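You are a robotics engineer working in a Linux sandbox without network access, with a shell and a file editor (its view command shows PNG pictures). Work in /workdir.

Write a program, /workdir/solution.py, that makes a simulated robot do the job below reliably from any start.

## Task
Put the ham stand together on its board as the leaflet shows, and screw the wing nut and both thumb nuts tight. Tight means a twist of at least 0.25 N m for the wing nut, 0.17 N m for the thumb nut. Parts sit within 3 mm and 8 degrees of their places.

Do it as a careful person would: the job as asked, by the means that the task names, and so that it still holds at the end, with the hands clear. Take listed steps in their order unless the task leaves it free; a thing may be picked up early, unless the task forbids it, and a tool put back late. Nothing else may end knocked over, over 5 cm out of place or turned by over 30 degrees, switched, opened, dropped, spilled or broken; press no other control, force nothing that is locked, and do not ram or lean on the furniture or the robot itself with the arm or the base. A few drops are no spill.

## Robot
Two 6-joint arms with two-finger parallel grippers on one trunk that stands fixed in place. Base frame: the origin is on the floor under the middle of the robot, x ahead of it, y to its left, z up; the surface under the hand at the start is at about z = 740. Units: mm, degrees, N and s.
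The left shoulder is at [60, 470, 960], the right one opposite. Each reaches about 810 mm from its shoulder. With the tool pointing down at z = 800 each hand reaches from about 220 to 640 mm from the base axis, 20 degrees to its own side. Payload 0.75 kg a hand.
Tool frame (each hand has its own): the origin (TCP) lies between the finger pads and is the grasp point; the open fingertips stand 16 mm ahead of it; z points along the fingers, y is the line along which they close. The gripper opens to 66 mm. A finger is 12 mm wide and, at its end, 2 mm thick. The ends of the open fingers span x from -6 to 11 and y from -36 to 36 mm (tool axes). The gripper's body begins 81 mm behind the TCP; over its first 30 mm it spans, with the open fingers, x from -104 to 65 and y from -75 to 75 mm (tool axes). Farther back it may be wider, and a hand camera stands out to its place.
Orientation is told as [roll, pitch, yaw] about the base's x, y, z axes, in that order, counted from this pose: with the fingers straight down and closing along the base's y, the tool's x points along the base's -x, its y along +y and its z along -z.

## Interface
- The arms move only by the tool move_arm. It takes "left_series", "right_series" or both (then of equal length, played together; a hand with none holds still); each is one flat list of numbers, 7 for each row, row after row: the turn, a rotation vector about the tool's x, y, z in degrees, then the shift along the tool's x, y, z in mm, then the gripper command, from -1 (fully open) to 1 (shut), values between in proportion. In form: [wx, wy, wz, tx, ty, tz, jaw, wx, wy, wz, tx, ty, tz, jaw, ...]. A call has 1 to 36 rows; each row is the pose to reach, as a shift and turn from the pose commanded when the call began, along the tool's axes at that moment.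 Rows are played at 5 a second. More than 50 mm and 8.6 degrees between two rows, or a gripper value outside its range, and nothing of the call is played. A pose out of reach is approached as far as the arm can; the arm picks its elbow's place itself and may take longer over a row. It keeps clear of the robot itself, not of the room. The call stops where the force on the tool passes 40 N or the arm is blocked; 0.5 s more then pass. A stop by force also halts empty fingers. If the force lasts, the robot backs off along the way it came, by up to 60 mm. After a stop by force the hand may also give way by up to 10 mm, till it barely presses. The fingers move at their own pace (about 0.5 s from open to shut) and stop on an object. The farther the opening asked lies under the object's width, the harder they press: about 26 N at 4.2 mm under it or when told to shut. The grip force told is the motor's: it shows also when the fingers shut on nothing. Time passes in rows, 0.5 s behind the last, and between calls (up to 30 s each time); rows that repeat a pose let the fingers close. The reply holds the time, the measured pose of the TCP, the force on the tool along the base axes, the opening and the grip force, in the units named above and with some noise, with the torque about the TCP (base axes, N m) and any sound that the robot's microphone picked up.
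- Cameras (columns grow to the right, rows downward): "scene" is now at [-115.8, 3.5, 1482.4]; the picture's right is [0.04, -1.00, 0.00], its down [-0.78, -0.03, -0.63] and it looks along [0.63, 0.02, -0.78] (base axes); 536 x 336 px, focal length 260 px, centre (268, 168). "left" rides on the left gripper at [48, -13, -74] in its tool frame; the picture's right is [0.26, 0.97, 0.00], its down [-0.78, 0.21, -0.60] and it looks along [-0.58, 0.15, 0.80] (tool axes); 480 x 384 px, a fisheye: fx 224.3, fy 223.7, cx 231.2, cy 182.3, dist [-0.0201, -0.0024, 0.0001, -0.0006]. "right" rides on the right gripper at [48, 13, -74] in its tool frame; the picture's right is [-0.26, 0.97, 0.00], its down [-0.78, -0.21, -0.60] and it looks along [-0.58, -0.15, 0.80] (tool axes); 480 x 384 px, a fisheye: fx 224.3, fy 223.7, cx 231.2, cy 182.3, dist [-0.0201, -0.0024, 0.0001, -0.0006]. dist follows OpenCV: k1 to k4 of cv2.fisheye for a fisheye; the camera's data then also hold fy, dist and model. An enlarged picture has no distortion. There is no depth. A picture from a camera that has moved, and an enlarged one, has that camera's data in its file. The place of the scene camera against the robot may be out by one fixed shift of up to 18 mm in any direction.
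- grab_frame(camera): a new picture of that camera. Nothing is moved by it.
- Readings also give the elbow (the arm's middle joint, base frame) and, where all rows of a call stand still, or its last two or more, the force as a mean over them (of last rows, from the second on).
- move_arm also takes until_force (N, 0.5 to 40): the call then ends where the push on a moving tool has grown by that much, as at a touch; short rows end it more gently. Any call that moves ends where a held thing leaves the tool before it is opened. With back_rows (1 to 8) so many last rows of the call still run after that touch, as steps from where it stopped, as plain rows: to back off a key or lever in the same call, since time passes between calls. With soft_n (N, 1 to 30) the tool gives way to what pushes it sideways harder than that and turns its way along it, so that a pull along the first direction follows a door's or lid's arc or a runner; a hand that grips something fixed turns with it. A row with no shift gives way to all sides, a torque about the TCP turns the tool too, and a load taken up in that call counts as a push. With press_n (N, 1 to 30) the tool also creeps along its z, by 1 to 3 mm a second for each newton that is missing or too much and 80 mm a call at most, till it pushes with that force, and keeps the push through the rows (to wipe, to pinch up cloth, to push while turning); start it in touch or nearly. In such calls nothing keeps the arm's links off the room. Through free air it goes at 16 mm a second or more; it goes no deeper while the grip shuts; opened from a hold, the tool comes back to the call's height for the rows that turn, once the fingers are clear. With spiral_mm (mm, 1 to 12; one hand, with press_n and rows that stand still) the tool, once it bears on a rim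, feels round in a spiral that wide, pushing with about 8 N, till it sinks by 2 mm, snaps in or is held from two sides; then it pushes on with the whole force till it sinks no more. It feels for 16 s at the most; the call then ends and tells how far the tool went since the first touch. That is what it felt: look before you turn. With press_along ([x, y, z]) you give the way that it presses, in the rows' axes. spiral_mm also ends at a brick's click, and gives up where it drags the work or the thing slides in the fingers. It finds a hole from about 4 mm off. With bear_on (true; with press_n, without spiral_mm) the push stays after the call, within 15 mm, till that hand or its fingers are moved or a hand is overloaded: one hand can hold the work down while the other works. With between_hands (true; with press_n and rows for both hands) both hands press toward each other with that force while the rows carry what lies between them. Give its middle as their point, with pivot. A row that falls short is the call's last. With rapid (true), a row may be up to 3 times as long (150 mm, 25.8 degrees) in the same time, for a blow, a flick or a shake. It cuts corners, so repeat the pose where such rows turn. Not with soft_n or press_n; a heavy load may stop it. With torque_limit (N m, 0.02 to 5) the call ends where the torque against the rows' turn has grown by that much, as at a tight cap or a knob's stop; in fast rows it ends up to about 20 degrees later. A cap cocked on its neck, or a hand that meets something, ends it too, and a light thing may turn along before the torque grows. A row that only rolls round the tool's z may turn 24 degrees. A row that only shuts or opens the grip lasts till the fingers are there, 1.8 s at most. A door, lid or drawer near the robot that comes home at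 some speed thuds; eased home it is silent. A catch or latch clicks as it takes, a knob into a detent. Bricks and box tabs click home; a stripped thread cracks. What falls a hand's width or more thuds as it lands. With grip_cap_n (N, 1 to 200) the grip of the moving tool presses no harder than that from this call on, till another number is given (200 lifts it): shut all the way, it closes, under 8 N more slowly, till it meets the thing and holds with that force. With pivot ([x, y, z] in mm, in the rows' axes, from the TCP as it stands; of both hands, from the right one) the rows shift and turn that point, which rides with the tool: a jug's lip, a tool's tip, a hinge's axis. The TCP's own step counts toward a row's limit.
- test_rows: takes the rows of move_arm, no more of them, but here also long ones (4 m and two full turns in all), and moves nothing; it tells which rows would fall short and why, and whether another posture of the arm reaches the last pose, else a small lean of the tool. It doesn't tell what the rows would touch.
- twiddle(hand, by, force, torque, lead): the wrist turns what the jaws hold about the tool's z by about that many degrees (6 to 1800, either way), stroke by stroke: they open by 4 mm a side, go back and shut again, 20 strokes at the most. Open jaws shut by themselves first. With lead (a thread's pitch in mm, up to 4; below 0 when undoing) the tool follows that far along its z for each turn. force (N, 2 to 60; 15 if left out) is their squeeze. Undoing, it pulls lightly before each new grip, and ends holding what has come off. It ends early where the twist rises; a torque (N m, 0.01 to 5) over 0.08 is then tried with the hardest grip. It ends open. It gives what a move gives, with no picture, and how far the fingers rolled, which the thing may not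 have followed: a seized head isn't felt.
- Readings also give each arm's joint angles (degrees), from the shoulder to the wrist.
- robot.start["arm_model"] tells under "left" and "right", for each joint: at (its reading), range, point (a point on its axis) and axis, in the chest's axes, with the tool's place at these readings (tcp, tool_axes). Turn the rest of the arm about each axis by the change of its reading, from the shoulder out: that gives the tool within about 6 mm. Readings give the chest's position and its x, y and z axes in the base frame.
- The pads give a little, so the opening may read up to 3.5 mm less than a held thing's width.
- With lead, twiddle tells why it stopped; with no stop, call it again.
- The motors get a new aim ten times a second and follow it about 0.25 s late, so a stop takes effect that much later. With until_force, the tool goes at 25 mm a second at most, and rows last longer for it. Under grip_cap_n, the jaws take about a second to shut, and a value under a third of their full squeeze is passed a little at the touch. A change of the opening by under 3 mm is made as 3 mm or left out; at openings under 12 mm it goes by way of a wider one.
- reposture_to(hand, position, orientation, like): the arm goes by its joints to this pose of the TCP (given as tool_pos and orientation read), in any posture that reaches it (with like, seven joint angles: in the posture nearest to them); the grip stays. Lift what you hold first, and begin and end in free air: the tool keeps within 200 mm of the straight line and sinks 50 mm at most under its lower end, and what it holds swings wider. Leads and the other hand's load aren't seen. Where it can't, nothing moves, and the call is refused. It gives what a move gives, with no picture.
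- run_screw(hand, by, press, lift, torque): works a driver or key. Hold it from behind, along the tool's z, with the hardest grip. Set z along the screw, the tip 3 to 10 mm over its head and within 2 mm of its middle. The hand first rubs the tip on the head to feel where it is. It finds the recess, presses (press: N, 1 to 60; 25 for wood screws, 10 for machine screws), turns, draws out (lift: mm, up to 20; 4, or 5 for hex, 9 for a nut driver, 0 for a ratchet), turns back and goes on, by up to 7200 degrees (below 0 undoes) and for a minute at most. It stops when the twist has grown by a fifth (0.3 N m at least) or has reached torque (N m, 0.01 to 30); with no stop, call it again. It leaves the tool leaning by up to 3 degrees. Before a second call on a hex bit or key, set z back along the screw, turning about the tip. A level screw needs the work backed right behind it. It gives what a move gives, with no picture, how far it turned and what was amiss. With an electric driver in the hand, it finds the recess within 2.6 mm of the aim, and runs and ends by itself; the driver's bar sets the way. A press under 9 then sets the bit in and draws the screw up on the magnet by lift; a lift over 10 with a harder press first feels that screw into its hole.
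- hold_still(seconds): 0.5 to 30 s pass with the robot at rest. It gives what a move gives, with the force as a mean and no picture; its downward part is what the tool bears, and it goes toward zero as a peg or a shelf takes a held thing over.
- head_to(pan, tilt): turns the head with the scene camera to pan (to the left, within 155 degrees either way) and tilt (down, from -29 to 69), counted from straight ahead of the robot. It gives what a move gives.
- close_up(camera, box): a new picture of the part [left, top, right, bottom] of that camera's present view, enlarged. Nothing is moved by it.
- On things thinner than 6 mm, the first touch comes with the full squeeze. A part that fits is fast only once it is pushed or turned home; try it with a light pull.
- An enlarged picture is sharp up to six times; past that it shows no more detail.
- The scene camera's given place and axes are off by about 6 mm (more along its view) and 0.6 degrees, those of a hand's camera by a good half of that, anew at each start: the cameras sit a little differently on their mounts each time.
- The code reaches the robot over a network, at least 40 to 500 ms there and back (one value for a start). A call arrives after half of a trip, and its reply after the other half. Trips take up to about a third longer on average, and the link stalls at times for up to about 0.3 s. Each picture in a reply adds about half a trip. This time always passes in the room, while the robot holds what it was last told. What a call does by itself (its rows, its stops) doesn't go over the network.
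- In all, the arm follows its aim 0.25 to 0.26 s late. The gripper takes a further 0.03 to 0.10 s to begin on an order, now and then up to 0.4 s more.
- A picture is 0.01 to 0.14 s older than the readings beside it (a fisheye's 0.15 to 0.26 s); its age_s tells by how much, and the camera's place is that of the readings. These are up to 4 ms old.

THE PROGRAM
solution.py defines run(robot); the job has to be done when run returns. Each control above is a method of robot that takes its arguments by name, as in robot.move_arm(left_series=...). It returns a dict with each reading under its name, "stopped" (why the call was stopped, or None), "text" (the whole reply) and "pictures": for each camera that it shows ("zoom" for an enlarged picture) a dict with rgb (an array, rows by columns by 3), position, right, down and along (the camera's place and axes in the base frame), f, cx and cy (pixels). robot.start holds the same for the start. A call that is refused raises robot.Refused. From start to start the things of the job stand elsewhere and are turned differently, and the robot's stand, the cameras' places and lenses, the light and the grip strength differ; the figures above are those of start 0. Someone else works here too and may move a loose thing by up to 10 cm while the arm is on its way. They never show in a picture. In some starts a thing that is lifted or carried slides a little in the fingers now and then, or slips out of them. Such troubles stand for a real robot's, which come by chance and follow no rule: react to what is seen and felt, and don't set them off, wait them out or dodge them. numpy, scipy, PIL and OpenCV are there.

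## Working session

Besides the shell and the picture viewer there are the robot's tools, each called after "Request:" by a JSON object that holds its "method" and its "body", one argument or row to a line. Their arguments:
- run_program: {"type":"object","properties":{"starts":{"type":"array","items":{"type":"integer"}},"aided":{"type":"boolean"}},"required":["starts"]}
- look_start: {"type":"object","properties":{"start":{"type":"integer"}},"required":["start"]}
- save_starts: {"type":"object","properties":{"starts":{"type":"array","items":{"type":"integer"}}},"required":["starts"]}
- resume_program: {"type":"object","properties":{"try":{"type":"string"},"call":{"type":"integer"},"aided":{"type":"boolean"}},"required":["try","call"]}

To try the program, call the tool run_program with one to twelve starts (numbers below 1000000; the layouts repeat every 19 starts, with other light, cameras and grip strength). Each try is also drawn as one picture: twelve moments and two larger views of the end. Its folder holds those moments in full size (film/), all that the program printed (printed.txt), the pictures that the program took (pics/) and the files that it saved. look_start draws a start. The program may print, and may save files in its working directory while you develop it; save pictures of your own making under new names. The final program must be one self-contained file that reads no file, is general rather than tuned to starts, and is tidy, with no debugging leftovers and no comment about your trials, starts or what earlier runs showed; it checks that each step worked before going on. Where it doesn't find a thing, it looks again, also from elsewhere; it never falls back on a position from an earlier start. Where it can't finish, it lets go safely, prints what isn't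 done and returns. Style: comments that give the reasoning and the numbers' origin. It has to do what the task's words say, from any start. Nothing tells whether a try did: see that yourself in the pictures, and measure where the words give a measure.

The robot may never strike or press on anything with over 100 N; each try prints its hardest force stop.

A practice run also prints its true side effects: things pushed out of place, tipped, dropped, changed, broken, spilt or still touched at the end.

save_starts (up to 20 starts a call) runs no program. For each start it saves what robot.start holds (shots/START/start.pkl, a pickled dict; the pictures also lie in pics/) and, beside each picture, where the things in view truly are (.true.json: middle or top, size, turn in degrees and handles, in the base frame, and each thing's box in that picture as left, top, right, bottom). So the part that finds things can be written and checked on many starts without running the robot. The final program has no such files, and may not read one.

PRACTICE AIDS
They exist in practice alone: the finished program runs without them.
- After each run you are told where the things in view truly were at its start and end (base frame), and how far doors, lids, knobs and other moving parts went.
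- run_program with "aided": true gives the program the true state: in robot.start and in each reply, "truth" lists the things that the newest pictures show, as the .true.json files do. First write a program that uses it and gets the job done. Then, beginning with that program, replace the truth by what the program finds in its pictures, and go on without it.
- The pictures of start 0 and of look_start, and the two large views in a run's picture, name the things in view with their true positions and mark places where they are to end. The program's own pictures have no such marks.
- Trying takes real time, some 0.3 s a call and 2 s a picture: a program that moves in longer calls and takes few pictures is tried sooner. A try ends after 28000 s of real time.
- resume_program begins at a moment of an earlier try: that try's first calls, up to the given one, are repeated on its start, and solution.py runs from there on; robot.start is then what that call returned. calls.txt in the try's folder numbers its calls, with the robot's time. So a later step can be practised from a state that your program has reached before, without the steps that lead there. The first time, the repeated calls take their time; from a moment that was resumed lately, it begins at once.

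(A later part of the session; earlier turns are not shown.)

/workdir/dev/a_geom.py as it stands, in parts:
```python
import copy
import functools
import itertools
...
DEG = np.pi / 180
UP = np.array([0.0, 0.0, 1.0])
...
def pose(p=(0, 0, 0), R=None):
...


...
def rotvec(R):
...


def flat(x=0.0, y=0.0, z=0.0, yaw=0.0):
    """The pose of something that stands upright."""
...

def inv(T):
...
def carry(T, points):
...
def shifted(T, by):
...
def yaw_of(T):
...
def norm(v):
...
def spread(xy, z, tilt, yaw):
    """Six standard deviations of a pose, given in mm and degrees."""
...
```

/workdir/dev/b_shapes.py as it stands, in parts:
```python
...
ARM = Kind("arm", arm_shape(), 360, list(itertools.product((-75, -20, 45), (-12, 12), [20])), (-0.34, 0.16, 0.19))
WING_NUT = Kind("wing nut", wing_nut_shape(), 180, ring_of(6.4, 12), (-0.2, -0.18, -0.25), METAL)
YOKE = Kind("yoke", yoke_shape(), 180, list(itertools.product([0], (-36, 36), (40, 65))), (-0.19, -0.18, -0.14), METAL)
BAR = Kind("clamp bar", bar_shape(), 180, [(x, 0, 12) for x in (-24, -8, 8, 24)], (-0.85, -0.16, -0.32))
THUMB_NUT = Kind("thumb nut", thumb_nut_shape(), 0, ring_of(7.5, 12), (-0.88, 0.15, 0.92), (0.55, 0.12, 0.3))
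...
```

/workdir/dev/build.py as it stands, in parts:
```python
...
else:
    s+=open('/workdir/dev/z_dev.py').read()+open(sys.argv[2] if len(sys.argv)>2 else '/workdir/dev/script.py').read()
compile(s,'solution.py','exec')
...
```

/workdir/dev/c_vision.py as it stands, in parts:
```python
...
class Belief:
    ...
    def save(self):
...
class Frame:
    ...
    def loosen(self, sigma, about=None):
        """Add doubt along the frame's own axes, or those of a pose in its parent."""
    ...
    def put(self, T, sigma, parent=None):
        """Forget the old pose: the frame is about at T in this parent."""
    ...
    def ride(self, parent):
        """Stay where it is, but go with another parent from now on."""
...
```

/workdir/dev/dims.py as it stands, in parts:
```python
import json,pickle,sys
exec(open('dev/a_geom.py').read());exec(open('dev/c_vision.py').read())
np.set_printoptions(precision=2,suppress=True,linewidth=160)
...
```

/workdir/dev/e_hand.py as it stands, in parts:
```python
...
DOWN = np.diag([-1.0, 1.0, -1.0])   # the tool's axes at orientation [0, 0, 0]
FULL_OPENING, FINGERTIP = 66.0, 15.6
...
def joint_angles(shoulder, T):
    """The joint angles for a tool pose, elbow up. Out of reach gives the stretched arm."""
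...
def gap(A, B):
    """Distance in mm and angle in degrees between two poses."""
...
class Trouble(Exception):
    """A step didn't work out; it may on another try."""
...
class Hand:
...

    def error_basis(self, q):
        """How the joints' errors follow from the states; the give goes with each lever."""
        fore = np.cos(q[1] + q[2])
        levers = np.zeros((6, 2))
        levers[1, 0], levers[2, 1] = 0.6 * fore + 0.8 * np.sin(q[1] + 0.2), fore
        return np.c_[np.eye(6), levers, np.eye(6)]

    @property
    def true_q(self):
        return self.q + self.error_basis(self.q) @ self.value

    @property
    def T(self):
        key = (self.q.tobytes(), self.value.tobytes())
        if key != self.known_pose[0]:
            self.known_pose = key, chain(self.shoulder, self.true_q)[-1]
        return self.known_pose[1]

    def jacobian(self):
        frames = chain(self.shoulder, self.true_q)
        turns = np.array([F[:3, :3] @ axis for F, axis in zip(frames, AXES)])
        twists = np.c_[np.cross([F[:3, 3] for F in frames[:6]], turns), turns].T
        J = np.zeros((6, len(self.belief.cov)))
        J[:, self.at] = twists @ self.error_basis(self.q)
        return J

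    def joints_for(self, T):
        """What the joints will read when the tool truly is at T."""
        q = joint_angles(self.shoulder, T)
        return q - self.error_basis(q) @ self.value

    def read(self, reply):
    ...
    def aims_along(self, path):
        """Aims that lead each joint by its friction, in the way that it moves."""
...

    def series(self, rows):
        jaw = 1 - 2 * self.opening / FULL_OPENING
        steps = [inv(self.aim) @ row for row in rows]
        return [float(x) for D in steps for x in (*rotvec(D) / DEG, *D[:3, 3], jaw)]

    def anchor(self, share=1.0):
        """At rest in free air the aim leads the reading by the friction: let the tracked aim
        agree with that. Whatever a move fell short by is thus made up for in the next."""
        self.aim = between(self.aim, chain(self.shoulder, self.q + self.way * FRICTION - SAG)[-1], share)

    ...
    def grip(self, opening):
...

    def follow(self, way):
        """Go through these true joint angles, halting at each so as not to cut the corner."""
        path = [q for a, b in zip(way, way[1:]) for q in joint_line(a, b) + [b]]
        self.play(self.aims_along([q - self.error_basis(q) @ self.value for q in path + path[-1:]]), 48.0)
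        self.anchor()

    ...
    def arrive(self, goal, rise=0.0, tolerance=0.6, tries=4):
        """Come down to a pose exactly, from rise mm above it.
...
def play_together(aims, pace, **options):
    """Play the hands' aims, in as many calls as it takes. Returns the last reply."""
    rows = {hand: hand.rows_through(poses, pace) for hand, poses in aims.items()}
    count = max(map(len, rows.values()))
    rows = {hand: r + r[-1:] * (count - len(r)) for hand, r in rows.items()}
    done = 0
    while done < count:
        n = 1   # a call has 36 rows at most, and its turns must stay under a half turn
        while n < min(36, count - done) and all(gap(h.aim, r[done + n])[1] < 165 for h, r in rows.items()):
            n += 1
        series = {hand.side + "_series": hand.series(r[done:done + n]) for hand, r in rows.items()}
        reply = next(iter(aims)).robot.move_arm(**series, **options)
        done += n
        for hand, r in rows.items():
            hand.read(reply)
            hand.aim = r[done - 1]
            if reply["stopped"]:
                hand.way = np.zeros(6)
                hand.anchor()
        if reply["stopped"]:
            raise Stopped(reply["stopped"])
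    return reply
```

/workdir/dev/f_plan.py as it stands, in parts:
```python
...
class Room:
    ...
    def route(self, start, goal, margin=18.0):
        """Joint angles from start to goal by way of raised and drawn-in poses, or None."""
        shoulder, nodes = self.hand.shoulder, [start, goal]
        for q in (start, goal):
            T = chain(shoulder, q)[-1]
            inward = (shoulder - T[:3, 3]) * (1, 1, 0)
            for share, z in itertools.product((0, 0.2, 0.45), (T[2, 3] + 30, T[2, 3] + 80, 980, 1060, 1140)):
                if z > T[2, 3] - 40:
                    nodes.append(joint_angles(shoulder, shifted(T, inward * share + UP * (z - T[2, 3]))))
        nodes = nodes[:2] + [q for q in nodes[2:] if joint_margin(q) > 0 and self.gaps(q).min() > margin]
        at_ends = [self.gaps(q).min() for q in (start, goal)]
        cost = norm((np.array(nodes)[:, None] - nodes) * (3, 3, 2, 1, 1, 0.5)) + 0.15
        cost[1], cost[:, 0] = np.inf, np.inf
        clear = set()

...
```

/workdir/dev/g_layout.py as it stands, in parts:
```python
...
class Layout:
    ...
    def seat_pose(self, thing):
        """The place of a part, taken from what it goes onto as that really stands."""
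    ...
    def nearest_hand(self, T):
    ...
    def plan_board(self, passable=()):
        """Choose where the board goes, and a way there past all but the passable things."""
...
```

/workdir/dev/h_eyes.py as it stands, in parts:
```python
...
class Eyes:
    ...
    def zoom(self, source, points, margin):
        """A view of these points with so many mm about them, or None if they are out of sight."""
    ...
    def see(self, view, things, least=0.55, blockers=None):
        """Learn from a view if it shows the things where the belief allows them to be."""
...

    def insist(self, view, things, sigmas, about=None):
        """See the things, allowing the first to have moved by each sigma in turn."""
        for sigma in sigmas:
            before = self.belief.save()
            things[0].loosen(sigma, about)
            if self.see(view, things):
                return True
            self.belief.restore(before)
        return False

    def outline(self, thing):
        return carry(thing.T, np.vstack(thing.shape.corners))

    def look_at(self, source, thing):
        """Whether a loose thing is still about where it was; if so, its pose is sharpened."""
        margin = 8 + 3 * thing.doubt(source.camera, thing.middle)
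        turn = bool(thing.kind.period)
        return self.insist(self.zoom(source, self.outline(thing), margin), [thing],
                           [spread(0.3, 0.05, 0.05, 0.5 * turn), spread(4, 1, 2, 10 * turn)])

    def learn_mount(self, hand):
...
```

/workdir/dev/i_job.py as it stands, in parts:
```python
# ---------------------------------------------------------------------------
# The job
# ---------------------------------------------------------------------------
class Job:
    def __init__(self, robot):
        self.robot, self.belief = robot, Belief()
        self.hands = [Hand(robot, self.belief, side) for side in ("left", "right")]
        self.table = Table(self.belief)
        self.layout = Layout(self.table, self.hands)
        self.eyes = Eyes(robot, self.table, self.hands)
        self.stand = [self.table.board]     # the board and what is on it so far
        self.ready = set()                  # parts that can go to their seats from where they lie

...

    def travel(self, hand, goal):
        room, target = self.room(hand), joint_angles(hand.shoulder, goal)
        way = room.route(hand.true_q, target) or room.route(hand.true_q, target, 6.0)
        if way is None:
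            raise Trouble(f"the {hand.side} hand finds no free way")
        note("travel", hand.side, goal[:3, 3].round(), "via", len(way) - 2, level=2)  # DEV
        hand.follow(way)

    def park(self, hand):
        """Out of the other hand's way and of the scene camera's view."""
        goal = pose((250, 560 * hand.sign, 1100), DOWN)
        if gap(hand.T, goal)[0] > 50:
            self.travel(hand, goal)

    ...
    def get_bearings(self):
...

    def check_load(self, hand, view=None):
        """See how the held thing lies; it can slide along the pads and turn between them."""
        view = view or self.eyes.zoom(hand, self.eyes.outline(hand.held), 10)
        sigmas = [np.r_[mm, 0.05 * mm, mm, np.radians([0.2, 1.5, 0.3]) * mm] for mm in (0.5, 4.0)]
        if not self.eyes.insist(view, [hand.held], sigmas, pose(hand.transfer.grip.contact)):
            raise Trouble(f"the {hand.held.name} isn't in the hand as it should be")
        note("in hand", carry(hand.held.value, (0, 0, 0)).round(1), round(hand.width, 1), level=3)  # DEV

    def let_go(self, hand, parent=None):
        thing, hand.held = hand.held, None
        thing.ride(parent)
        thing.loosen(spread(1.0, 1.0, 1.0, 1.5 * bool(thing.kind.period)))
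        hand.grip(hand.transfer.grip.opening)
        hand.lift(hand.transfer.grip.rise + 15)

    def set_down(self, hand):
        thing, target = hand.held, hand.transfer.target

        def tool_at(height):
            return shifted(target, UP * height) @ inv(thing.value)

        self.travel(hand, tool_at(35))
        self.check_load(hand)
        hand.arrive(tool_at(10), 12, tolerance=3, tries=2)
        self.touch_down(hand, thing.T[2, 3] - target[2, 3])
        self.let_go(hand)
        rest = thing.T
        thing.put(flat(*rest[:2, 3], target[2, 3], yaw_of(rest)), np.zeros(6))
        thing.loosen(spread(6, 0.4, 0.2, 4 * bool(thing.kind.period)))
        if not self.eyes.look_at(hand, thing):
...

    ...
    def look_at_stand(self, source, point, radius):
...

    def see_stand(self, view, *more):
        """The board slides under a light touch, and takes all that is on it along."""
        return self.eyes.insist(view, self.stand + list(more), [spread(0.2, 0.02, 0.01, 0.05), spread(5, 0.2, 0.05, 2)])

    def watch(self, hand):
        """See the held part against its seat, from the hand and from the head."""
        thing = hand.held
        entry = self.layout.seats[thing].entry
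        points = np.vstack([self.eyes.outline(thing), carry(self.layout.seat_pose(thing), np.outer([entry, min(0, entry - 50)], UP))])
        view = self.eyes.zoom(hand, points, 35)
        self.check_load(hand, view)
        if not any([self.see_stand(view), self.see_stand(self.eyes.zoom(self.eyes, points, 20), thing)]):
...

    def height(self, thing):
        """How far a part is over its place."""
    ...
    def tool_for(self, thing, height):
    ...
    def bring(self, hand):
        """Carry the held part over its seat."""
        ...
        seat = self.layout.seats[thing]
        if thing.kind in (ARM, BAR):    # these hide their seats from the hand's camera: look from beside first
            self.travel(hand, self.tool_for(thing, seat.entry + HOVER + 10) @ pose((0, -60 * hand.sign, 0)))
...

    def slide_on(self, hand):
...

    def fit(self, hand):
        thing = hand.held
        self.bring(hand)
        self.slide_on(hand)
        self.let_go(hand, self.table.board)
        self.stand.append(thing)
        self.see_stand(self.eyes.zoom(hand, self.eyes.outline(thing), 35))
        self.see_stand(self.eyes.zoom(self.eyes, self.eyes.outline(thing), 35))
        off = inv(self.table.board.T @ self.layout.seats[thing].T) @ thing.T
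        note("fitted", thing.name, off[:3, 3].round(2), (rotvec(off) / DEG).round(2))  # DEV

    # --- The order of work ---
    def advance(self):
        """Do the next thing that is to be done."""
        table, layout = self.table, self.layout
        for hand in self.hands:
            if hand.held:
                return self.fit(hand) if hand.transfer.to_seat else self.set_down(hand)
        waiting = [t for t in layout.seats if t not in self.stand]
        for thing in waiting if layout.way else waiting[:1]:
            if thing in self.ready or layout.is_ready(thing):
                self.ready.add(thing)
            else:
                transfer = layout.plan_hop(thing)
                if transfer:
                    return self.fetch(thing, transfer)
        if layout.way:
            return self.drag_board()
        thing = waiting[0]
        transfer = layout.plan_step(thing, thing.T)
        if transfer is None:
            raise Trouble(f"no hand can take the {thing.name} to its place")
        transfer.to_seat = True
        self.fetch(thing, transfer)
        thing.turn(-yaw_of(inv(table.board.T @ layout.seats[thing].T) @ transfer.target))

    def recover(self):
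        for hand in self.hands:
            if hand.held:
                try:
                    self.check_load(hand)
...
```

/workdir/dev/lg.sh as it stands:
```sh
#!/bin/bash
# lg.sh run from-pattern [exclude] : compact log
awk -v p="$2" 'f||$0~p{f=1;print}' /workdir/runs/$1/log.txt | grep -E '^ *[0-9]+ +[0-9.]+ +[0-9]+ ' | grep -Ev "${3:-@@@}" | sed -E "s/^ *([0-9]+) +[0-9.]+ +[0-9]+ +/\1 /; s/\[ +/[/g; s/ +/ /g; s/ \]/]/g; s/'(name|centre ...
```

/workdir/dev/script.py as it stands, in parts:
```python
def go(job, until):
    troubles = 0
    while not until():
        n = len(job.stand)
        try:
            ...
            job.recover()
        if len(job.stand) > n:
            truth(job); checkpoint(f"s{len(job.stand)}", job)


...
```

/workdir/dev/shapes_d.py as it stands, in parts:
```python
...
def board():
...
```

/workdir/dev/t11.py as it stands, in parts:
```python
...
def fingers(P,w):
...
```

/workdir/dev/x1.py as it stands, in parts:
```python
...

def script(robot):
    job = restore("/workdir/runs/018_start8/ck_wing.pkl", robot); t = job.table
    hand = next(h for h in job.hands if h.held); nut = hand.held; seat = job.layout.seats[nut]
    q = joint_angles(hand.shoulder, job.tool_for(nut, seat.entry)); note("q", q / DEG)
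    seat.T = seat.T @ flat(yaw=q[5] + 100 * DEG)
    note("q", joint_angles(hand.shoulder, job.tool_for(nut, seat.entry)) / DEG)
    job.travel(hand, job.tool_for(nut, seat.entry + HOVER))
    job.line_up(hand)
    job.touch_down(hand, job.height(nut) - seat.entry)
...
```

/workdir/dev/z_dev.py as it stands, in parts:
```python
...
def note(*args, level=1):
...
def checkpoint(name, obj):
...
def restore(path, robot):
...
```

```bash
cd /workdir && W=220 dev/lg.sh 021_start8 'checkpoint touched' 'roll -181|TRUTH ..(ham|hip|drip|hoof|clamp|thumb|upr)' | head -70
```

```text
340 checkpoint touched 340
341 roll 180 q5 74.93 z 952.41 F [-4.7, 5.4, 10.3] M [-0.04, 0.09, 0.16] w 15.70
344 TRUTH {'wing nut', [333, 196, 947], 58, 0, [937, 957]}
345 roll -180 q5 -104.98 z 951.90 F [5.9, -3.2, 0.2] M [0.09, 0.11, -0.06] w 49.80
345 tool [1.35 -0.89 22.61]
346 arrive left [-0.3 -0.1 0.9] 0.39
346 tool [-0.27 0.14 21.03]
348 roll 181 q5 76.88 z 948.82 F [0.4, -0.8, 4.3] M [0.17, 0.15, 0.14] w 15.70
349 TRUTH {'wing nut', [333, 196, 946], -122, 0, [936, 957]}
353 roll 181 q5 76.76 z 946.45 F [-0.3, -1.7, 0.4] M [-0.1, 0.14, 0.17] w 15.70
357 roll 181 q5 76.73 z 945.62 F [-0.5, -1.2, 0.7] M [0.03, 0.01, 0.15] w 15.70
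361 roll 181 q5 76.81 z 945.31 F [0.4, -1.8, 0] M [-0.05, 0.07, 0.13] w 15.70
362 TRUTH {'wing nut', [332, 197, 945], 62, 0, [934, 955]}
366 roll 181 q5 76.78 z 945.18 F [-1.1, 0.3, -0.1] M [0.13, -0.05, 0.14] w 14.60
370 roll 181 q5 76.68 z 945.01 F [-0.7, -2.7, 0.8] M [-0.03, -0.05, 0.18] w 14.80
374 roll 181 q5 76.99 z 945.13 F [-1.5, -1.2, 0.2] M [0.05, -0.22, 0.18] w 14.80
375 TRUTH {'wing nut', [331, 197, 943], -100, 0, [933, 953]}
379 roll 181 q5 76.91 z 945.00 F [-4.3, 4, 0] M [-0.07, -0.24, 0.17] w 14.60
383 roll 181 q5 76.71 z 945.09 F [-3.7, 1.4, 0.2] M [-0.07, -0.24, 0.19] w 14.60
387 roll 181 q5 76.99 z 944.90 F [-2.4, -0.4, 0] M [-0.03, -0.21, 0.17] w 14.80
388 TRUTH {'wing nut', [331, 197, 941], 80, 0, [931, 951]}
392 roll 181 q5 77.02 z 945.18 F [1.1, -2.3, 3.3] M [0.18, 0.08, 0.18] w 14.60
396 STOPPED move_arm stopped in row 3 (left hand): the torque grew by the amount asked; the commanded pose is now the measured one
396 roll 181 q5 -58.65 z 944.99 F [2, -0.2, 3.6] M [-0.02, -0.01, -0.14] w 15.10
396 time: 713.4
397 TRUTH {'wing nut', [331, 197, 940], -143, 0, [930, 950]}
398 TRUTH {'stand arm', [335, 182, 920], -81, 0, [910, 930]}
400 roll -3 q5 -61.94 z 944.81 F [0.4, -0.1, 0.3] M [-0.01, -0.11, -0.12] w 49.80
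402 roll 4 q5 -59.10 z 944.81 F [-1.5, 0.7, -0.1] M [-0.19, 0.06, 0.29] w 14.80
403 roll 4 q5 -55.60 z 944.80 F [0.7, -1.5, 0.2] M [0.11, 0.13, 0.44] w 14.80
404 TRUTH {'wing nut', [331, 197, 940], -143, 0, [930, 950]}
405 TRUTH {'stand arm', [335, 182, 920], -81, 0, [910, 930]}
406 roll 4 q5 -51.03 z 944.91 F [-2.6, 1.3, -0.5] M [-0.08, -0.2, 0.32] w 15.40
407 roll 4 q5 -47.49 z 944.90 F [-0.7, -0.3, 0.2] M [0.02, 0.16, 0.39] w 15.70
408 TRUTH {'wing nut', [331, 197, 940], -144, 0, [930, 950]}
409 TRUTH {'stand arm', [335, 182, 920], -81, 0, [910, 930]}
410 roll 4 q5 -43.49 z 944.90 F [-1, 0.8, 0] M [0.21, -0.1, 0.5] w 15.70
411 roll 4 q5 -39.62 z 944.90 F [-3, -0.2, -0.5] M [0.19, -0.1, 0.52] w 15.70
412 TRUTH {'wing nut', [331, 197, 940], -149, 0, [930, 950]}
413 TRUTH {'stand arm', [335, 182, 920], -81, 0, [910, 930]}
414 roll 4 q5 -35.53 z 944.91 F [-1.3, -0.8, 0] M [0.32, -0.01, 0.66] w 16.00
417 TRUTH {'ham stand board', [355, 34, 844], -82, 0, [740, 948]}
417 TRUTH {'hip cradle', [377, -114, 789], 98, 0, [770, 808]}
417 TRUTH {'drip dish', [355, 43, 780], 86, 0, [770, 790]}
417 TRUTH {'dark upright', [332, 197, 846], -82, 0, [770, 922]}
417 TRUTH {'stand arm', [335, 182, 920], -81, 0, [910, 930]}
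417 TRUTH {'hoof yoke', [443, -255, 800], -90, 0, [748, 852]}
417 TRUTH {'clamp bar', [287, -198, 746], -102, 0, [740, 752]}
417 TRUTH {'wing nut', [331, 197, 940], -153, 0, [930, 950]}
417 TRUTH {'thumb nut', [383, 586, 746], -38, 0, [740, 752]}
417 TRUTH {'thumb nut', [335, 620, 746], 61, 0, [740, 752]}
417 TRUTH {'upright tray', [418, 410, 746], -102, 0, [740, 752]}
417 end 417 calls 727.20 s 262 real
```

```bash
cd /workdir
dev/lg.sh 018_start0 'fetch clamp bar left' | head -32; echo; dev/lg.sh 018_start3 'fetch clamp bar left' | sed -n '14,30p'; sed -n '66,72p' runs/018_start0/calls.txt | cut -c1-160
```

```text
51 fetch clamp bar left lean 0 w 20 cost 5.20 [327. 107. 740.] to [400. 540. 740.]
51 travel right [250. -560. 1100.] via 0
52 travel left [327. 103. 806.] via 0
54 v17 left 0.86 clamp bar:226:0.86 moved [7.72 0.1]
55 arrive left [2.4 -0.5 0.3] 0.43
56 arrive left [1.4 0.7 -0.5] 0.16
57 v18 left 0.90 clamp bar:243:0.90 moved [0.55 0.17]
58 arrive left [0.7 0.2 -0.5] 0.21
59 v19 left 0.90 clamp bar:237:0.90 moved [0.49 0.14]
59 grasp clamp bar miss [-0.1 -0.75 -0.33] 0.29
60 width 18.90 of 20
62 v20 left 0.89 clamp bar:154:0.89 moved [0.28 0.38]
62 in hand [3.4 0.1 18.] 18.90
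62 travel left [396. 540. 793.] via 1
65 v21 left 0.90 clamp bar:154:0.90 moved [0.28 0.45]
65 in hand [3.5 0.1 17.7] 18.90
66 arrive left [1.7 -1.5 -0.1] 0.50
67 touch 12.93 10.08
68 touch 15.93 10.38
69 STOPPED move_arm stopped in row 1 (left hand): the force on the tool passed its limit at 40 N (the readings are from after the stop); the commanded
69 TROUBLE stopped in row 1 (left hand): the force on the tool passed its limit at 40 N (the readings are from after the stop); the commanded pose is 
72 travel left [250. 560. 1100.] via 0
82 v22 scene 0.94 board:423:0.94 moved [0.34 0.07]
83 v23 scene 1.00 tray:67:1.00 moved [0.49 0.13]
84 v24 scene 1.00 tray:65:1.00 moved [1.07 0.52]
85 v25 scene 0.94 upright:194:0.94 moved [2.13 0.14]
86 v26 scene 0.98 arm:233:0.98 moved [0.75 0.14]
87 v27 scene 0.95 dish:159:0.95 moved [0.5 0.02]
88 v28 scene 0.81 cradle:215:0.81 moved [0.23 0.62]
89 v29 scene 0.88 yoke:192:0.88 moved [0.27 0.07]
90 v30 scene 0.95 clamp bar:109:0.95 moved [2.69 0.58]
91 v31 scene 0.75 wing nut:78:0.75 moved [0.19 0.33]

64 travel left [587. 285. 791.] via 2
67 v21 left 0.94 clamp bar:126:0.94 moved [0.07 0.59]
67 in hand [0.7 0.4 18.1] 18.70
68 arrive left [0.2 -4.2 0.2] 0.69
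69 arrive left [-0.4 -0.5 -0.2] 0.29
70 touch 12.82 7.50
73 v22 left 0.92 clamp bar:173:0.92 moved [3.19 0.55]
73 fetch thumb nut right lean 0 w 24 cost 4.00 [443. -455. 746.] to [295. 0. 740.]
73 TROUBLE the left hand finds no free way
76 travel left [250. 560. 1100.] via 2
86 v23 scene 0.91 board:424:0.91 moved [0.18 0.01]
87 v24 scene 1.00 tray:62:1.00 moved [0.52 0.21]
88 v25 scene 1.00 tray:62:1.00 moved [0.55 0.16]
89 v26 scene 0.94 upright:205:0.94 moved [0.71 0.1]
90 v27 scene 0.98 arm:224:0.98 moved [0.29 0.05]
91 v28 scene 0.94 dish:151:0.94 moved [0.45 0.01]
92 v29 scene 0.83 cradle:226:0.83 moved [0.27 0.28]
66 150.5 s move_arm
67 151.9 s move_arm
68 152.7 s move_arm
69 153.5 s move_arm
70 154.7 s move_arm
71 157.1 s move_arm
72 158.2 s move_arm
```

```bash
cd /workdir && cat > dev/ed.py <<'EOF'
def sub(f,a,b,n=1):
    f='/workdir/dev/'+f; s=open(f).read(); assert a in s,(f,a); open(f,'w').write(s.replace(a,b) if n==0 else s.replace(a,b,n))
def between(f,a,b,new):
    f='/workdir/dev/'+f; s=open(f).read(); i=s.index(a); j=s.index(b,i) if b else len(s); open(f,'w').write(s[:i]+new+s[j:])
EOF
cd dev && python3 - <<'EOF'
from ed import *
f='e_hand.py'
between(f,'    def series(self, rows):','    def anchor(','''    @property
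    def jaw(self):
        return 1 - 2 * self.opening / FULL_OPENING

    def series(self, rows):
        steps = [inv(self.aim) @ row for row in rows]
        return [float(x) for D in steps for x in (*rotvec(D) / DEG, *D[:3, 3], self.jaw)]

    def account(self, reply, aim):
        """Take in the reply to a move toward this aim; a stop puts the aim where the tool is."""
        self.read(reply)
        self.aim = self.reading if reply["stopped"] else aim
        if reply["stopped"]:
            self.way = np.zeros(6)

''')
sub(f,'''    def follow(self, way):''','''    def relax(self):
        """Aim at where the tool is, with no lead: it then pushes on nothing and stays put."""
        self.way = np.zeros(6)
        self.play(self.aims_along([self.q]))

    def roll(self, degrees, pace=23.0, **options):
        """Turn the last joint alone, pace degrees in a row. Returns the reply."""
        turns = np.linspace(0, degrees, int(abs(degrees) / pace) + 2)[1:]
        series = [float(x) for turn in (*turns, degrees) for x in (0, 0, turn, 0, 0, 0, self.jaw)]
        reply = self.robot.move_arm(**{self.side + "_series": series}, **options)
        self.account(reply, self.aim @ flat(yaw=degrees * DEG))
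        note("roll", round(degrees), "q5", self.q[5] / DEG, "z", self.T[2, 3], "F", reply[self.side + "_ft_force"], "M", reply[self.side + "_wrist_torque"], "w", self.width, level=2)  # DEV
        return reply

    def follow(self, way):''')
sub(f,'''            hand.read(reply)
            hand.aim = r[done - 1]
            if reply["stopped"]:
                hand.way = np.zeros(6)
                hand.anchor()
''','''            hand.account(reply, r[done - 1])
''')
sub('f_plan.py','itertools.product((0, 0.2, 0.45), (T[2, 3] + 30','itertools.product((0, 0.07, 0.2, 0.45), (T[2, 3] + 30')
f='h_eyes.py'
between(f,'    def insist(','    def outline(','''    def insist(self, view, things, allow):
        """See the things, after allow(far) has let them move: a little, then if need be far."""
        for far in (False, True):
            before = self.belief.save()
            allow(far)
            if self.see(view, things):
                return True
            self.belief.restore(before)
        return False

''')
sub(f,'''        return self.insist(self.zoom(source, self.outline(thing), margin), [thing],
                           [spread(0.3, 0.05, 0.05, 0.5 * turn), spread(4, 1, 2, 10 * turn)])
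''','''        moves = spread(0.3, 0.05, 0.05, 0.5 * turn), spread(4, 1, 2, 10 * turn)
        return self.insist(self.zoom(source, self.outline(thing), margin), [thing], lambda far: thing.loosen(moves[far]))
''')
f='i_job.py'
sub(f,'''        self.ready = set() ''','''        self.slack = None                   # a nut that is on its thread but not yet tight
        self.ready = set() ''')
between(f,'    def travel(','    def park(','''    def travel(self, hand, goal):
        target = joint_angles(hand.shoulder, goal)
        for lift in (0, 45):    # out of a tight place the way may lead straight up
            if lift:
                hand.lift(lift)
            room = self.room(hand)
            way = room.route(hand.true_q, target) or room.route(hand.true_q, target, 6.0)
            if way:
                note("travel", hand.side, goal[:3, 3].round(), "via", len(way) - 2, level=2)  # DEV
                return hand.follow(way)
        raise Trouble(f"the {hand.side} hand finds no free way")

''')
between(f,'    def check_load(','    def set_down(','''    def check_load(self, hand, view=None):
        """See how the held thing lies; it can slide along the pads and turn between them."""
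        thing, contact = hand.held, pose(hand.transfer.grip.contact)
        moves = np.array([(0.5, 0.03, 0.5, 0.1, 0.8, 0.2), (4, 0.3, 4, 3, 7, 3)]) * np.repeat((1, DEG), 3)
        view = view or self.eyes.zoom(hand, self.eyes.outline(thing), 10)
        if not self.eyes.insist(view, [thing], lambda far: thing.loosen(moves[int(far)], contact)):
            raise Trouble(f"the {thing.name} isn't in the hand as it should be")
        note("in hand", carry(hand.held.value, (0, 0, 0)).round(1), round(hand.width, 1), level=3)  # DEV

    def let_go(self, hand, parent=None):
        hand.relax()    # or the push would drive the fingertips into the ground
        thing, hand.held = hand.held, None
        thing.ride(parent)
        thing.loosen(spread(1.0, 1.0, 1.0, 1.5 * bool(thing.kind.period)))
        hand.grip(hand.transfer.grip.opening)
        hand.lift(hand.transfer.grip.rise + 15)

''')
between(f,'    def see_stand(','    def watch(','''    def see_stand(self, view, *more):
        """The board slides under a light touch, with all that is on it; the yoke rocks in its socket."""
        def allow(far):
            self.table.board.loosen(spread(5, 0.2, 0.05, 2) if far else spread(0.2, 0.02, 0.01, 0.05))
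            for thing in self.stand[1:]:
                play = spread(0.8, 0.1, 1.5 * (thing.kind is YOKE), 2 * bool(thing.kind.period))
                thing.loosen(play if far else play / 6)

        return self.eyes.insist(view, self.stand + list(more), allow)

''')
sub(f,'''        if thing.kind in (ARM, BAR): ''','''        if thing.kind in THREADS:       # wound back, for a whole first stroke
            seat.T = seat.T @ flat(yaw=joint_angles(hand.shoulder, self.tool_for(thing, seat.entry))[5] + WRIST_SWING * DEG)
        if thing.kind in (ARM, BAR): ''')
between(f,'    def fit(self, hand):','    # --- The order of work','''    def fit(self, hand):
        thing = hand.held
        self.bring(hand)
        self.slide_on(hand)
        if thing.kind in THREADS:       # half a turn under the push takes the thread
            hand.roll(180, torque_limit=0.15)
            self.slack = thing
        self.let_go(hand, self.layout.seats[thing].base)
        self.stand.append(thing)
        self.see_stand(self.eyes.zoom(hand, self.eyes.outline(thing), 35))
        self.see_stand(self.eyes.zoom(self.eyes, self.eyes.outline(thing), 35))
        off = inv(self.table.board.T @ self.layout.seats[thing].T) @ thing.T  # DEV
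        note("fitted", thing.name, off[:3, 3].round(2), (rotvec(off) / DEG).round(2))  # DEV

    # --- Screwing the nuts down ---
    def turning_pose(self, hand, nut):
        """The tool on the nut's axis and wound back, the fingertips 4.5 mm over the nut's seat.
        From there the pads reach the nut all the way down. The wings lie between the fingers."""
        seat = self.layout.seat_pose(nut)
        T = seat @ flat(z=4.5 + FINGERTIP, yaw=yaw_of(inv(seat) @ nut.T)) @ pose(R=DOWN)
        wound = joint_angles(hand.shoulder, T)[5] + WRIST_SWING * DEG
        return T @ flat(yaw=-wound + (wound % nut.kind.period if nut.kind.period else 0))

    def wind_back(self, hand, nut):
        """Open the jaws, turn them back, and bring them true to the nut as it is seen."""
        hand.grip(THREADS[nut.kind].opening)
        hand.roll((hand.joints_for(self.turning_pose(hand, nut))[5] - hand.q[5]) / DEG)
        if not self.look_at_stand(hand, nut.middle, 55):
            raise Trouble(f"the {nut.name} is out of sight")
        goal = self.turning_pose(hand, nut)
        note("wound", (inv(self.layout.seat_pose(nut)) @ nut.T)[:3, 3], "hand", hand.T[:3, 3] - goal[:3, 3], gap(hand.T, goal)[1], level=2)  # DEV
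        if gap(hand.T, goal)[1] > 6:
            hand.roll((hand.joints_for(goal)[5] - hand.q[5]) / DEG)
        if gap(hand.T, goal)[0] > 2.5:
            hand.arrive(goal, 6, tolerance=1.2)
            hand.relax()
        else:   # the rolling shakes the joints loose, so they follow even a small change of aim
            hand.aim, aim = hand.aim, shifted(hand.aim, 0.6 * (goal[:3, 3] - hand.T[:3, 3]))
            hand.play([aim])

    def stroke(self, hand, nut, pace, torque):
        """Turn the nut until the wrist is at its end or the twist has grown by torque; True on the latter."""
        hand.grip(0)
        start = hand.q[5]
        reply = hand.roll(min(WRIST_SWING - start / DEG, 30 * pace), pace, torque_limit=torque)
        turned = hand.q[5] - start
        nut.value = nut.value @ flat(z=-THREADS[nut.kind].pitch * turned / (2 * np.pi), yaw=-turned)
        nut.loosen(spread(0.2, 0.4, 0.2, 12 * bool(nut.kind.period)))
        if reply["stopped"]:
            hand.relax()
        return "torque" in (reply["stopped"] or "")

    def tighten(self, nut):
        hand, thread = self.layout.nearest_hand(nut.T), THREADS[nut.kind]
        hand.opening = thread.opening
        self.travel(hand, shifted(self.turning_pose(hand, nut), UP * 35))
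        self.look_at_stand(hand, nut.middle, 55)
        hand.arrive(self.turning_pose(hand, nut), 30, tolerance=1.2)
        hand.relax()
        snug = False
        for _ in range(30):
            self.wind_back(hand, nut)
            if snug and self.height(nut) < 2:
                if self.stroke(hand, nut, 3.0, thread.torque):
                    break
            else:
                snug = self.stroke(hand, nut, 23.0, 0.12)
        else:
            raise Trouble(f"the {nut.name} doesn't get tight")
        self.slack = None
        hand.grip(thread.opening)
        hand.lift(45)

''')
sub(f,'''        waiting = [t for t in layout.seats''','''        if self.slack:
            return self.tighten(self.slack)
        waiting = [t for t in layout.seats''')
sub(f,'''# The job
# ---------------------------------------------------------------------------
''','''# The job
# ---------------------------------------------------------------------------
Thread = collections.namedtuple("Thread", "pitch torque opening")
# M8 and M6. The torques are the task's and half as much again; the jaws open wide enough to pass the nut.
THREADS = {WING_NUT: Thread(1.25, 0.38, 52), THUMB_NUT: Thread(1.0, 0.26, 38)}
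WRIST_SWING = 120   # degrees either way; beyond, the gripper's bracket comes under the forearm


''')
sub(f,'''            hand.aim, aim = hand.aim, shifted(hand.aim, 0.6 * (goal[:3, 3] - hand.T[:3, 3]))
            hand.play([aim])
''','''            hand.play([shifted(hand.aim, 0.6 * (goal[:3, 3] - hand.T[:3, 3]))])
''')
sub('a_geom.py','import copy\n','import collections\nimport copy\n')
EOF
cd /workdir && python3 - <<'EOF'
s=open('dev/script.py').read()
go=s[:s.index('def script')]
go=go.replace('n = len(job.stand)','n = len(job.stand), job.slack').replace('if len(job.stand) > n:','if (len(job.stand), job.slack) != n:').replace('f"s{len(job.stand)}"','f"s{len(job.stand)}{\'a\' if job.slack else \'\'}"')
go+='''def finished(job):
    return lambda: len(job.stand) == 10 and not job.slack


def resumed(robot, name):
    """The checkpoint of that name whose readings match the robot's."""
    best = None
    for path in glob.glob(f"/workdir/runs/{name}"):
        job = restore(path, robot)
        d = sum(norm(h.reading[:3, 3] - robot.start[h.side + "_tool_pos"]) for h in job.hands)
        if best is None or d < best[0]: best = d, path
    note("resumed", best)
    return restore(best[1], robot)
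'''
open('dev/z_dev.py','a').write(go)
open('dev/script.py','w').write('''

def script(robot):
    job = Job(robot); t = job.table
    job.get_bearings(); checkpoint("bearings", job)
    job.layout.plan_board([t.bar, t.wing_nut, *t.nuts])
    go(job, finished(job))
''')
open('dev/x1.py','w').write('''

def script(robot):
    job = resumed(robot, "018_start*/ck_wing.pkl"); job.slack = None
    go(job, finished(job))
''')
EOF
python3 dev/build.py dev dev/x1.py
```

```text
dev 2161 lines
```

Request:
{"method": "resume_program", "body": {
  "try": "runs/018_start8",
  "call": 317,
  "aided": true
}}

```text
start 8: the program ran to its end; ended at 868 s after 221 calls; force stops 1, the hardest at 42 N; side effects: none; picture: runs/022_start8/film.png
truly, at the start (base frame, mm): ham stand board middle [458.0, 40.0, 844.0], turned -90.0 degrees; hip cradle middle [453.0, -380.0, 765.0], turned -90.0 degrees; drip dish middle [446.0, 327.0, 756.0], turned -102.0 degrees; dark upright middle [493.0, 419.0, 822.0], turned 85.0 degrees; stand arm middle [381.0, 440.0, 756.0], turned 71.0 degrees; hoof yoke middle [443.0, -255.0, 800.0], turned -90.0 degrees; clamp bar middle [309.0, -192.0, 746.0], turned -128.0 degrees; wing nut middle [524.0, 307.0, 750.0], turned 169.0 degrees; thumb nut middle [302.0, -338.0, 746.0], turned 19.0 degrees; thumb nut middle [325.0, -463.0, 746.0], turned 171.0 degrees; upright tray middle [418.0, 410.0, 746.0], turned -102.0 degrees; yoke tray middle [418.0, -330.0, 753.0], turned -90.0 degrees
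truly, at the end (base frame, mm): ham stand board middle [357.0, 35.0, 844.0], turned -81.0 degrees; hip cradle middle [380.0, -113.0, 789.0], turned 98.0 degrees; drip dish middle [357.0, 44.0, 780.0], turned 86.0 degrees; dark upright middle [332.0, 198.0, 846.0], turned -81.0 degrees; stand arm middle [335.0, 183.0, 920.0], turned -81.0 degrees; hoof yoke middle [346.0, 114.0, 964.0], turned -82.0 degrees; clamp bar middle [287.0, -198.0, 746.0], turned -102.0 degrees; wing nut middle [333.0, 198.0, 940.0], turned -152.0 degrees; thumb nut middle [383.0, 586.0, 746.0], turned -38.0 degrees; thumb nut middle [335.0, 620.0, 746.0], turned 61.0 degrees; upright tray middle [418.0, 410.0, 746.0], turned -102.0 degrees; bundle of envelopes middle [260.0, 900.0, 807.0], turned 80.0 degrees
TROUBLE no hand can take the clamp bar to its place
TROUBLE stopped in row 10 (right hand): the force on the tool passed its limit at 42 N (the readings are from after the stop); the commanded pose is now the measured one
TROUBLE no hand can take the clamp bar to its place
TROUBLE no hand can take the clamp bar to its place
TROUBLE no hand can take the clamp bar to its place
Traceback (most recent call last): | File "solution.py", line 2122, in run | File "solution.py", line 2161, in script | File "solution.py", line 2135, in go | File "solution.py", line 1989, in advance | <run_path>.Trouble: no hand can take the clamp bar to its place
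end 538 calls 866.10 s 441 real
```

```bash
cd /workdir && W=130 dev/lg.sh 022_start8 'resumed' 'arrive|in hand|TRUTH (hip|drip|board)| v[0-9]+ |travel|touch' | head -150
```

```text
317 resumed (np.float64(3.233418195179821), '/workdir/runs/018_start8/ck_wing.pkl')
320 line up wing nut [1.41 0.49 11.76] miss 5.57 doubt 0.46
326 line up wing nut [1.18 0.23 3.09] miss 1.23 doubt 0.45
330 line up wing nut [-0.15 0.53 2.88] miss 0.64 doubt 0.43
331 entered wing nut [-0.07 -0.3 10.29] of 18
334 down wing nut [-0.47 -0.04 8.74] [-0.48 0.48 -0.04]
335 roll 180 q5 55.72 z 948.76 F [-3.8, 4.4, 17.1] M [0.19, 0.23, 0.16] w 14.80
340 fitted wing nut [0.28 -0.06 7.38] [-1.48 0.2 178.96]
341 TRUTH dark upright [-165.6 0. 106.] 0.00 {0, [770, 922]}
341 TRUTH stand arm [-150.3 0.9 180.] 0.00 {0, [910, 930]}
341 TRUTH wing nut [-164.6 -0.1 207.] -39.00 {0, [937, 957]}
341 checkpoint s6a 341
350 roll 0 q5 -121.12 z 949.24 F [1.1, -1.6, 0.1] M [-0.05, 0.04, 0.01] w 51.80
351 wound [0.28 0.01 7.55] hand [-0.37 0.23 0.08] 0.34
354 roll 241 q5 119.87 z 947.41 F [0.1, -2, -0.8] M [-0.03, -0.04, 0.17] w 14.80
356 roll -180 q5 -59.24 z 947.51 F [2.4, -1.3, -0.5] M [0.09, 0.08, -0.08] w 51.80
357 wound [0.24 -0.09 6.87] hand [-0.31 0.72 -0.4] 17.29
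358 roll 17 q5 -42.82 z 948.37 F [1.4, -1.8, 0] M [0.11, 0, 0.07] w 51.80
361 roll 163 q5 119.83 z 947.54 F [1, -1.5, 0.4] M [0.2, 0, 0.13] w 15.70
363 roll -180 q5 -58.51 z 947.79 F [-0.9, 1.1, -1.6] M [0.05, -0.04, -0.17] w 51.80
364 wound [0.2 -0.02 6.28] hand [-0.51 1.24 -0.47] 0.65
367 roll 179 q5 119.20 z 948.69 F [-0.7, 0.5, -0.5] M [0.03, -0.02, 0.14] w 15.70
369 roll -180 q5 -60.44 z 948.87 F [-2.9, 2.9, -2] M [-0.07, -0.07, -0.08] w 51.80
370 wound [0.05 0.02 5.4] hand [-0.06 -0.09 0.27] 1.44
373 roll 180 q5 119.37 z 948.65 F [-0.8, 0.8, 0] M [0.04, -0.01, 0.14] w 15.70
375 roll -181 q5 -61.19 z 948.89 F [2.1, -2.1, -0.5] M [0.11, 0.05, -0.08] w 51.80
376 wound [-0.03 0.04 4.84] hand [0.62 -0.72 0.3] 1.16
379 roll 181 q5 119.28 z 948.59 F [-0.4, -0.9, 0.5] M [-0.03, -0.1, 0.15] w 15.70
381 roll -181 q5 -60.73 z 948.72 F [-1, 0, -1.3] M [-0.01, -0.02, -0.11] w 51.80
382 wound [-0.12 0.04 4.28] hand [-0.32 -0.42 -0.03] 1.37
385 roll 181 q5 119.23 z 948.12 F [1, -0.7, -0.7] M [0.12, 0.02, 0.16] w 15.70
387 roll -181 q5 -61.20 z 948.34 F [-0.6, 2.1, -1.1] M [-0.12, -0.07, -0.13] w 51.80
388 wound [-0.17 0.06 3.66] hand [-0.06 -0.13 -0.17] 1.73
391 roll 181 q5 119.30 z 948.00 F [1.1, -2.3, 0.5] M [0.15, 0.09, 0.2] w 15.70
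393 roll -181 q5 -61.23 z 948.26 F [-1.6, 2, -1.6] M [-0.08, -0.07, -0.12] w 51.80
394 wound [-0.22 0.1 3.08] hand [-0.1 -0.27 -0.3] 1.67
397 roll 181 q5 119.38 z 947.93 F [1.2, -0.6, -0.8] M [0.04, -0.08, 0.15] w 15.70
399 roll -182 q5 -61.24 z 948.28 F [0.1, 0.1, -1.6] M [-0.05, -0.1, -0.1] w 51.80
400 wound [-0.18 0.17 2.56] hand [-0.41 0.01 -0.34] 1.42
403 roll 181 q5 119.18 z 948.04 F [0.4, -0.9, 0.3] M [-0.07, -0.03, 0.15] w 15.70
405 roll -181 q5 -61.25 z 948.50 F [-2.3, 2.2, -1.3] M [-0.04, -0.11, -0.11] w 51.80
406 wound [-0.19 0.23 1.99] hand [-0.1 -0.35 -0.15] 1.80
409 roll 182 q5 119.18 z 948.26 F [2.4, -2.8, 0.7] M [0.12, 0.16, 0.15] w 15.70
411 roll -182 q5 -61.37 z 948.61 F [1.3, -1.7, -1.3] M [0.06, -0.03, -0.15] w 51.80
412 wound [-0.22 0.28 1.4] hand [0.18 -0.26 -0.01] 1.95
415 STOPPED move_arm stopped in row 9 (left hand): the torque grew by the amount asked; the commanded pose is now the measured one
415 roll 181 q5 116.83 z 948.37 F [2.3, -0.8, 2.6] M [-0.01, 0.15, -0.19] w 14.60
418 roll -181 q5 -65.05 z 948.43 F [2.9, -2.4, 0] M [0.1, 0.04, -0.12] w 51.80
419 wound [-0.27 0.28 0.83] hand [0.41 -0.45 -0.01] 4.06
422 STOPPED move_arm stopped in row 9 (left hand): the torque grew by the amount asked; the commanded pose is now the measured one
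422 roll 90 q5 -43.63 z 949.06 F [1.8, -2.3, 2.4] M [0, 0.1, 0] w 15.10
426 TRUTH dark upright [-164.8 -1.1 106.] 0.00 {0, [770, 922]}
426 TRUTH stand arm [-150.5 -0.1 180.] 0.00 {0, [910, 930]}
426 TRUTH wing nut [-164.8 -1.1 200.] -71.00 {0, [930, 950]}
426 checkpoint s6 426
426 fetch yoke right lean 45 w 11 cost 2.30 [441. -259. 747.] to [347. 109. 911.]
434 grasp yoke miss [-0.16 -0.58 -0.96] 0.29
435 width 10.10 of 11
440 line up yoke [1.75 -5.72 5.69] miss 6.54 doubt 0.54
445 line up yoke [0.16 0.38 1.97] miss 0.75 doubt 0.46
446 entered yoke [-0.58 -0.43 10.91] of 18
450 down yoke [-0.29 -1.06 -0.04] [-0.35 -0.86 -0.3]
455 fitted yoke [-0.18 0.05 1.06] [0.42 0.2 -0.54]
456 TRUTH dark upright [-164.8 -1.1 106.] 0.00 {0, [770, 922]}
456 TRUTH stand arm [-150.5 -0.1 180.] 0.00 {0, [910, 930]}
456 TRUTH hoof yoke [-80.8 0.2 224.] 0.00 {0, [912, 1016]}
456 TRUTH wing nut [-164.8 -1.1 200.] -71.00 {0, [930, 950]}
456 checkpoint s7 456
456 TROUBLE no hand can take the clamp bar to its place
473 find clamp bar 0.94
473 found clamp bar True [286. -201. 740.]
473 fetch clamp bar right lean 0 w 20 cost 8.00 [286. -201. 740.] to [265. -300. 740.]
491 STOPPED move_arm stopped in row 10 (right hand): the force on the tool passed its limit at 42 N (the readings are from after t
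491 TROUBLE stopped in row 10 (right hand): the force on the tool passed its limit at 42 N (the readings are from after the stop);
508 TROUBLE no hand can take the clamp bar to its place
523 TROUBLE no hand can take the clamp bar to its place
538 TROUBLE no hand can take the clamp bar to its place
538 Traceback (most recent call last):
538 end 538 calls 866.10 s 441 real
```

```bash
cd /workdir && W=130 dev/lg.sh 022_start8 'TROUBLE no hand' | head -48 | grep -v 'scene [01]\.[6-9]\|scene 1'; dev/lg.sh 022_start8 'fetch yoke' 'arrive|TRUTH' | head -24
```

```text
456 TROUBLE no hand can take the clamp bar to its place
459 travel right [250. -560. 1100.] via 0
471 v46 scene 0.18 clamp bar:73:0.18 moved [0.54 0.39]
471 v47 scene 0.31 clamp bar:109:0.31 moved [18.71 20.09]
473 find clamp bar 0.94
473 found clamp bar True [286. -201. 740.]
473 fetch clamp bar right lean 0 w 20 cost 8.00 [286. -201. 740.] to [265. -300. 740.]
473 travel right [285. -204. 805.] via 0
475 v50 right 0.91 clamp bar:206:0.91 moved [2.22 1.27]
476 arrive right [0.1 0.8 0.8] 0.36
477 v51 right 0.92 clamp bar:236:0.92 moved [0.04 0.13]
478 arrive right [0.6 -1. 0.9] 0.32
479 arrive right [1. -0.8 1.4] 0.74
480 arrive right [0.1 -0.7 0.] 0.29
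481 v52 right 0.93 clamp bar:206:0.93 moved [0.27 0.09]
482 arrive right [0.7 -1.2 0.3] 0.26
483 arrive right [-1. 4.6 10.4] 0.68
484 arrive right [0.4 -2.4 -2.1] 0.40
485 v53 right 0.93 clamp bar:200:0.93 moved [0.5 0.09]
486 arrive right [0. -1.5 -1.6] 0.21
487 arrive right [0. -1.3 -1.5] 0.51
488 arrive right [0.6 -1.5 -1.9] 0.30
489 v54 right 0.91 clamp bar:204:0.91 moved [0.26 0.06]
490 arrive right [1.1 -1.7 -1.8] 0.23
491 STOPPED move_arm stopped in row 10 (right hand): the force on the tool passed its limit at 42 N (the readings are from after t
491 TROUBLE stopped in row 10 (right hand): the force on the tool passed its limit at 42 N (the readings are from after the stop);
494 travel right [250. -560. 1100.] via 0
508 TROUBLE no hand can take the clamp bar to its place
523 TROUBLE no hand can take the clamp bar to its place
426 fetch yoke right lean 45 w 11 cost 2.30 [441. -259. 747.] to [347. 109. 911.]
426 travel left [250. 560. 1100.] via 0
427 travel right [405. -266. 900.] via 0
429 v28 right 0.89 yoke:144:0.89 moved [4.81 0.91]
431 v29 right 0.87 yoke:168:0.87 moved [0.97 0.1]
434 v30 right 0.83 yoke:104:0.83 moved [0.72 0.13]
434 grasp yoke miss [-0.16 -0.58 -0.96] 0.29
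435 width 10.10 of 11
437 v31 right 0.87 yoke:129:0.87 moved [0.65 0.37]
437 in hand [-41.4 36.1 50.1] 10.10
437 travel right [312. 99. 1007.] via 1
439 v32 right 0.88 yoke:95:0.88 moved [0.17 0.09]
439 in hand [-41.6 36. 50.] 10.10
439 v33 right 0.77 board:20:0.74 upright:26:0.64 arm:54:0.88 wing nut:32:0.72 moved [1.37 0.28]
440 v34 scene 0.87 board:40:0.96 upright:28:1.00 arm:183:0.95 wing nut:81:0.60 yoke:160:0.85 moved [0.65 0.06]
440 line up yoke [1.75 -5.72 5.69] miss 6.54 doubt 0.54
444 v35 right 0.89 yoke:96:0.89 moved [0.23 0.13]
444 in hand [-41.8 35.9 50.] 10.10
444 v36 right 0.81 board:18:0.67 upright:18:0.90 arm:55:0.90 wing nut:28:0.67 moved [0.38 0.06]
445 v37 scene 0.87 board:41:0.97 upright:29:1.00 arm:189:0.94 wing nut:81:0.63 yoke:160:0.86 moved [0.09 0.04]
445 line up yoke [0.16 0.38 1.97] miss 0.75 doubt 0.46
446 entered yoke [-0.58 -0.43 10.91] of 18
447 touch 13.91 10.86
448 touch 16.91 10.78
```

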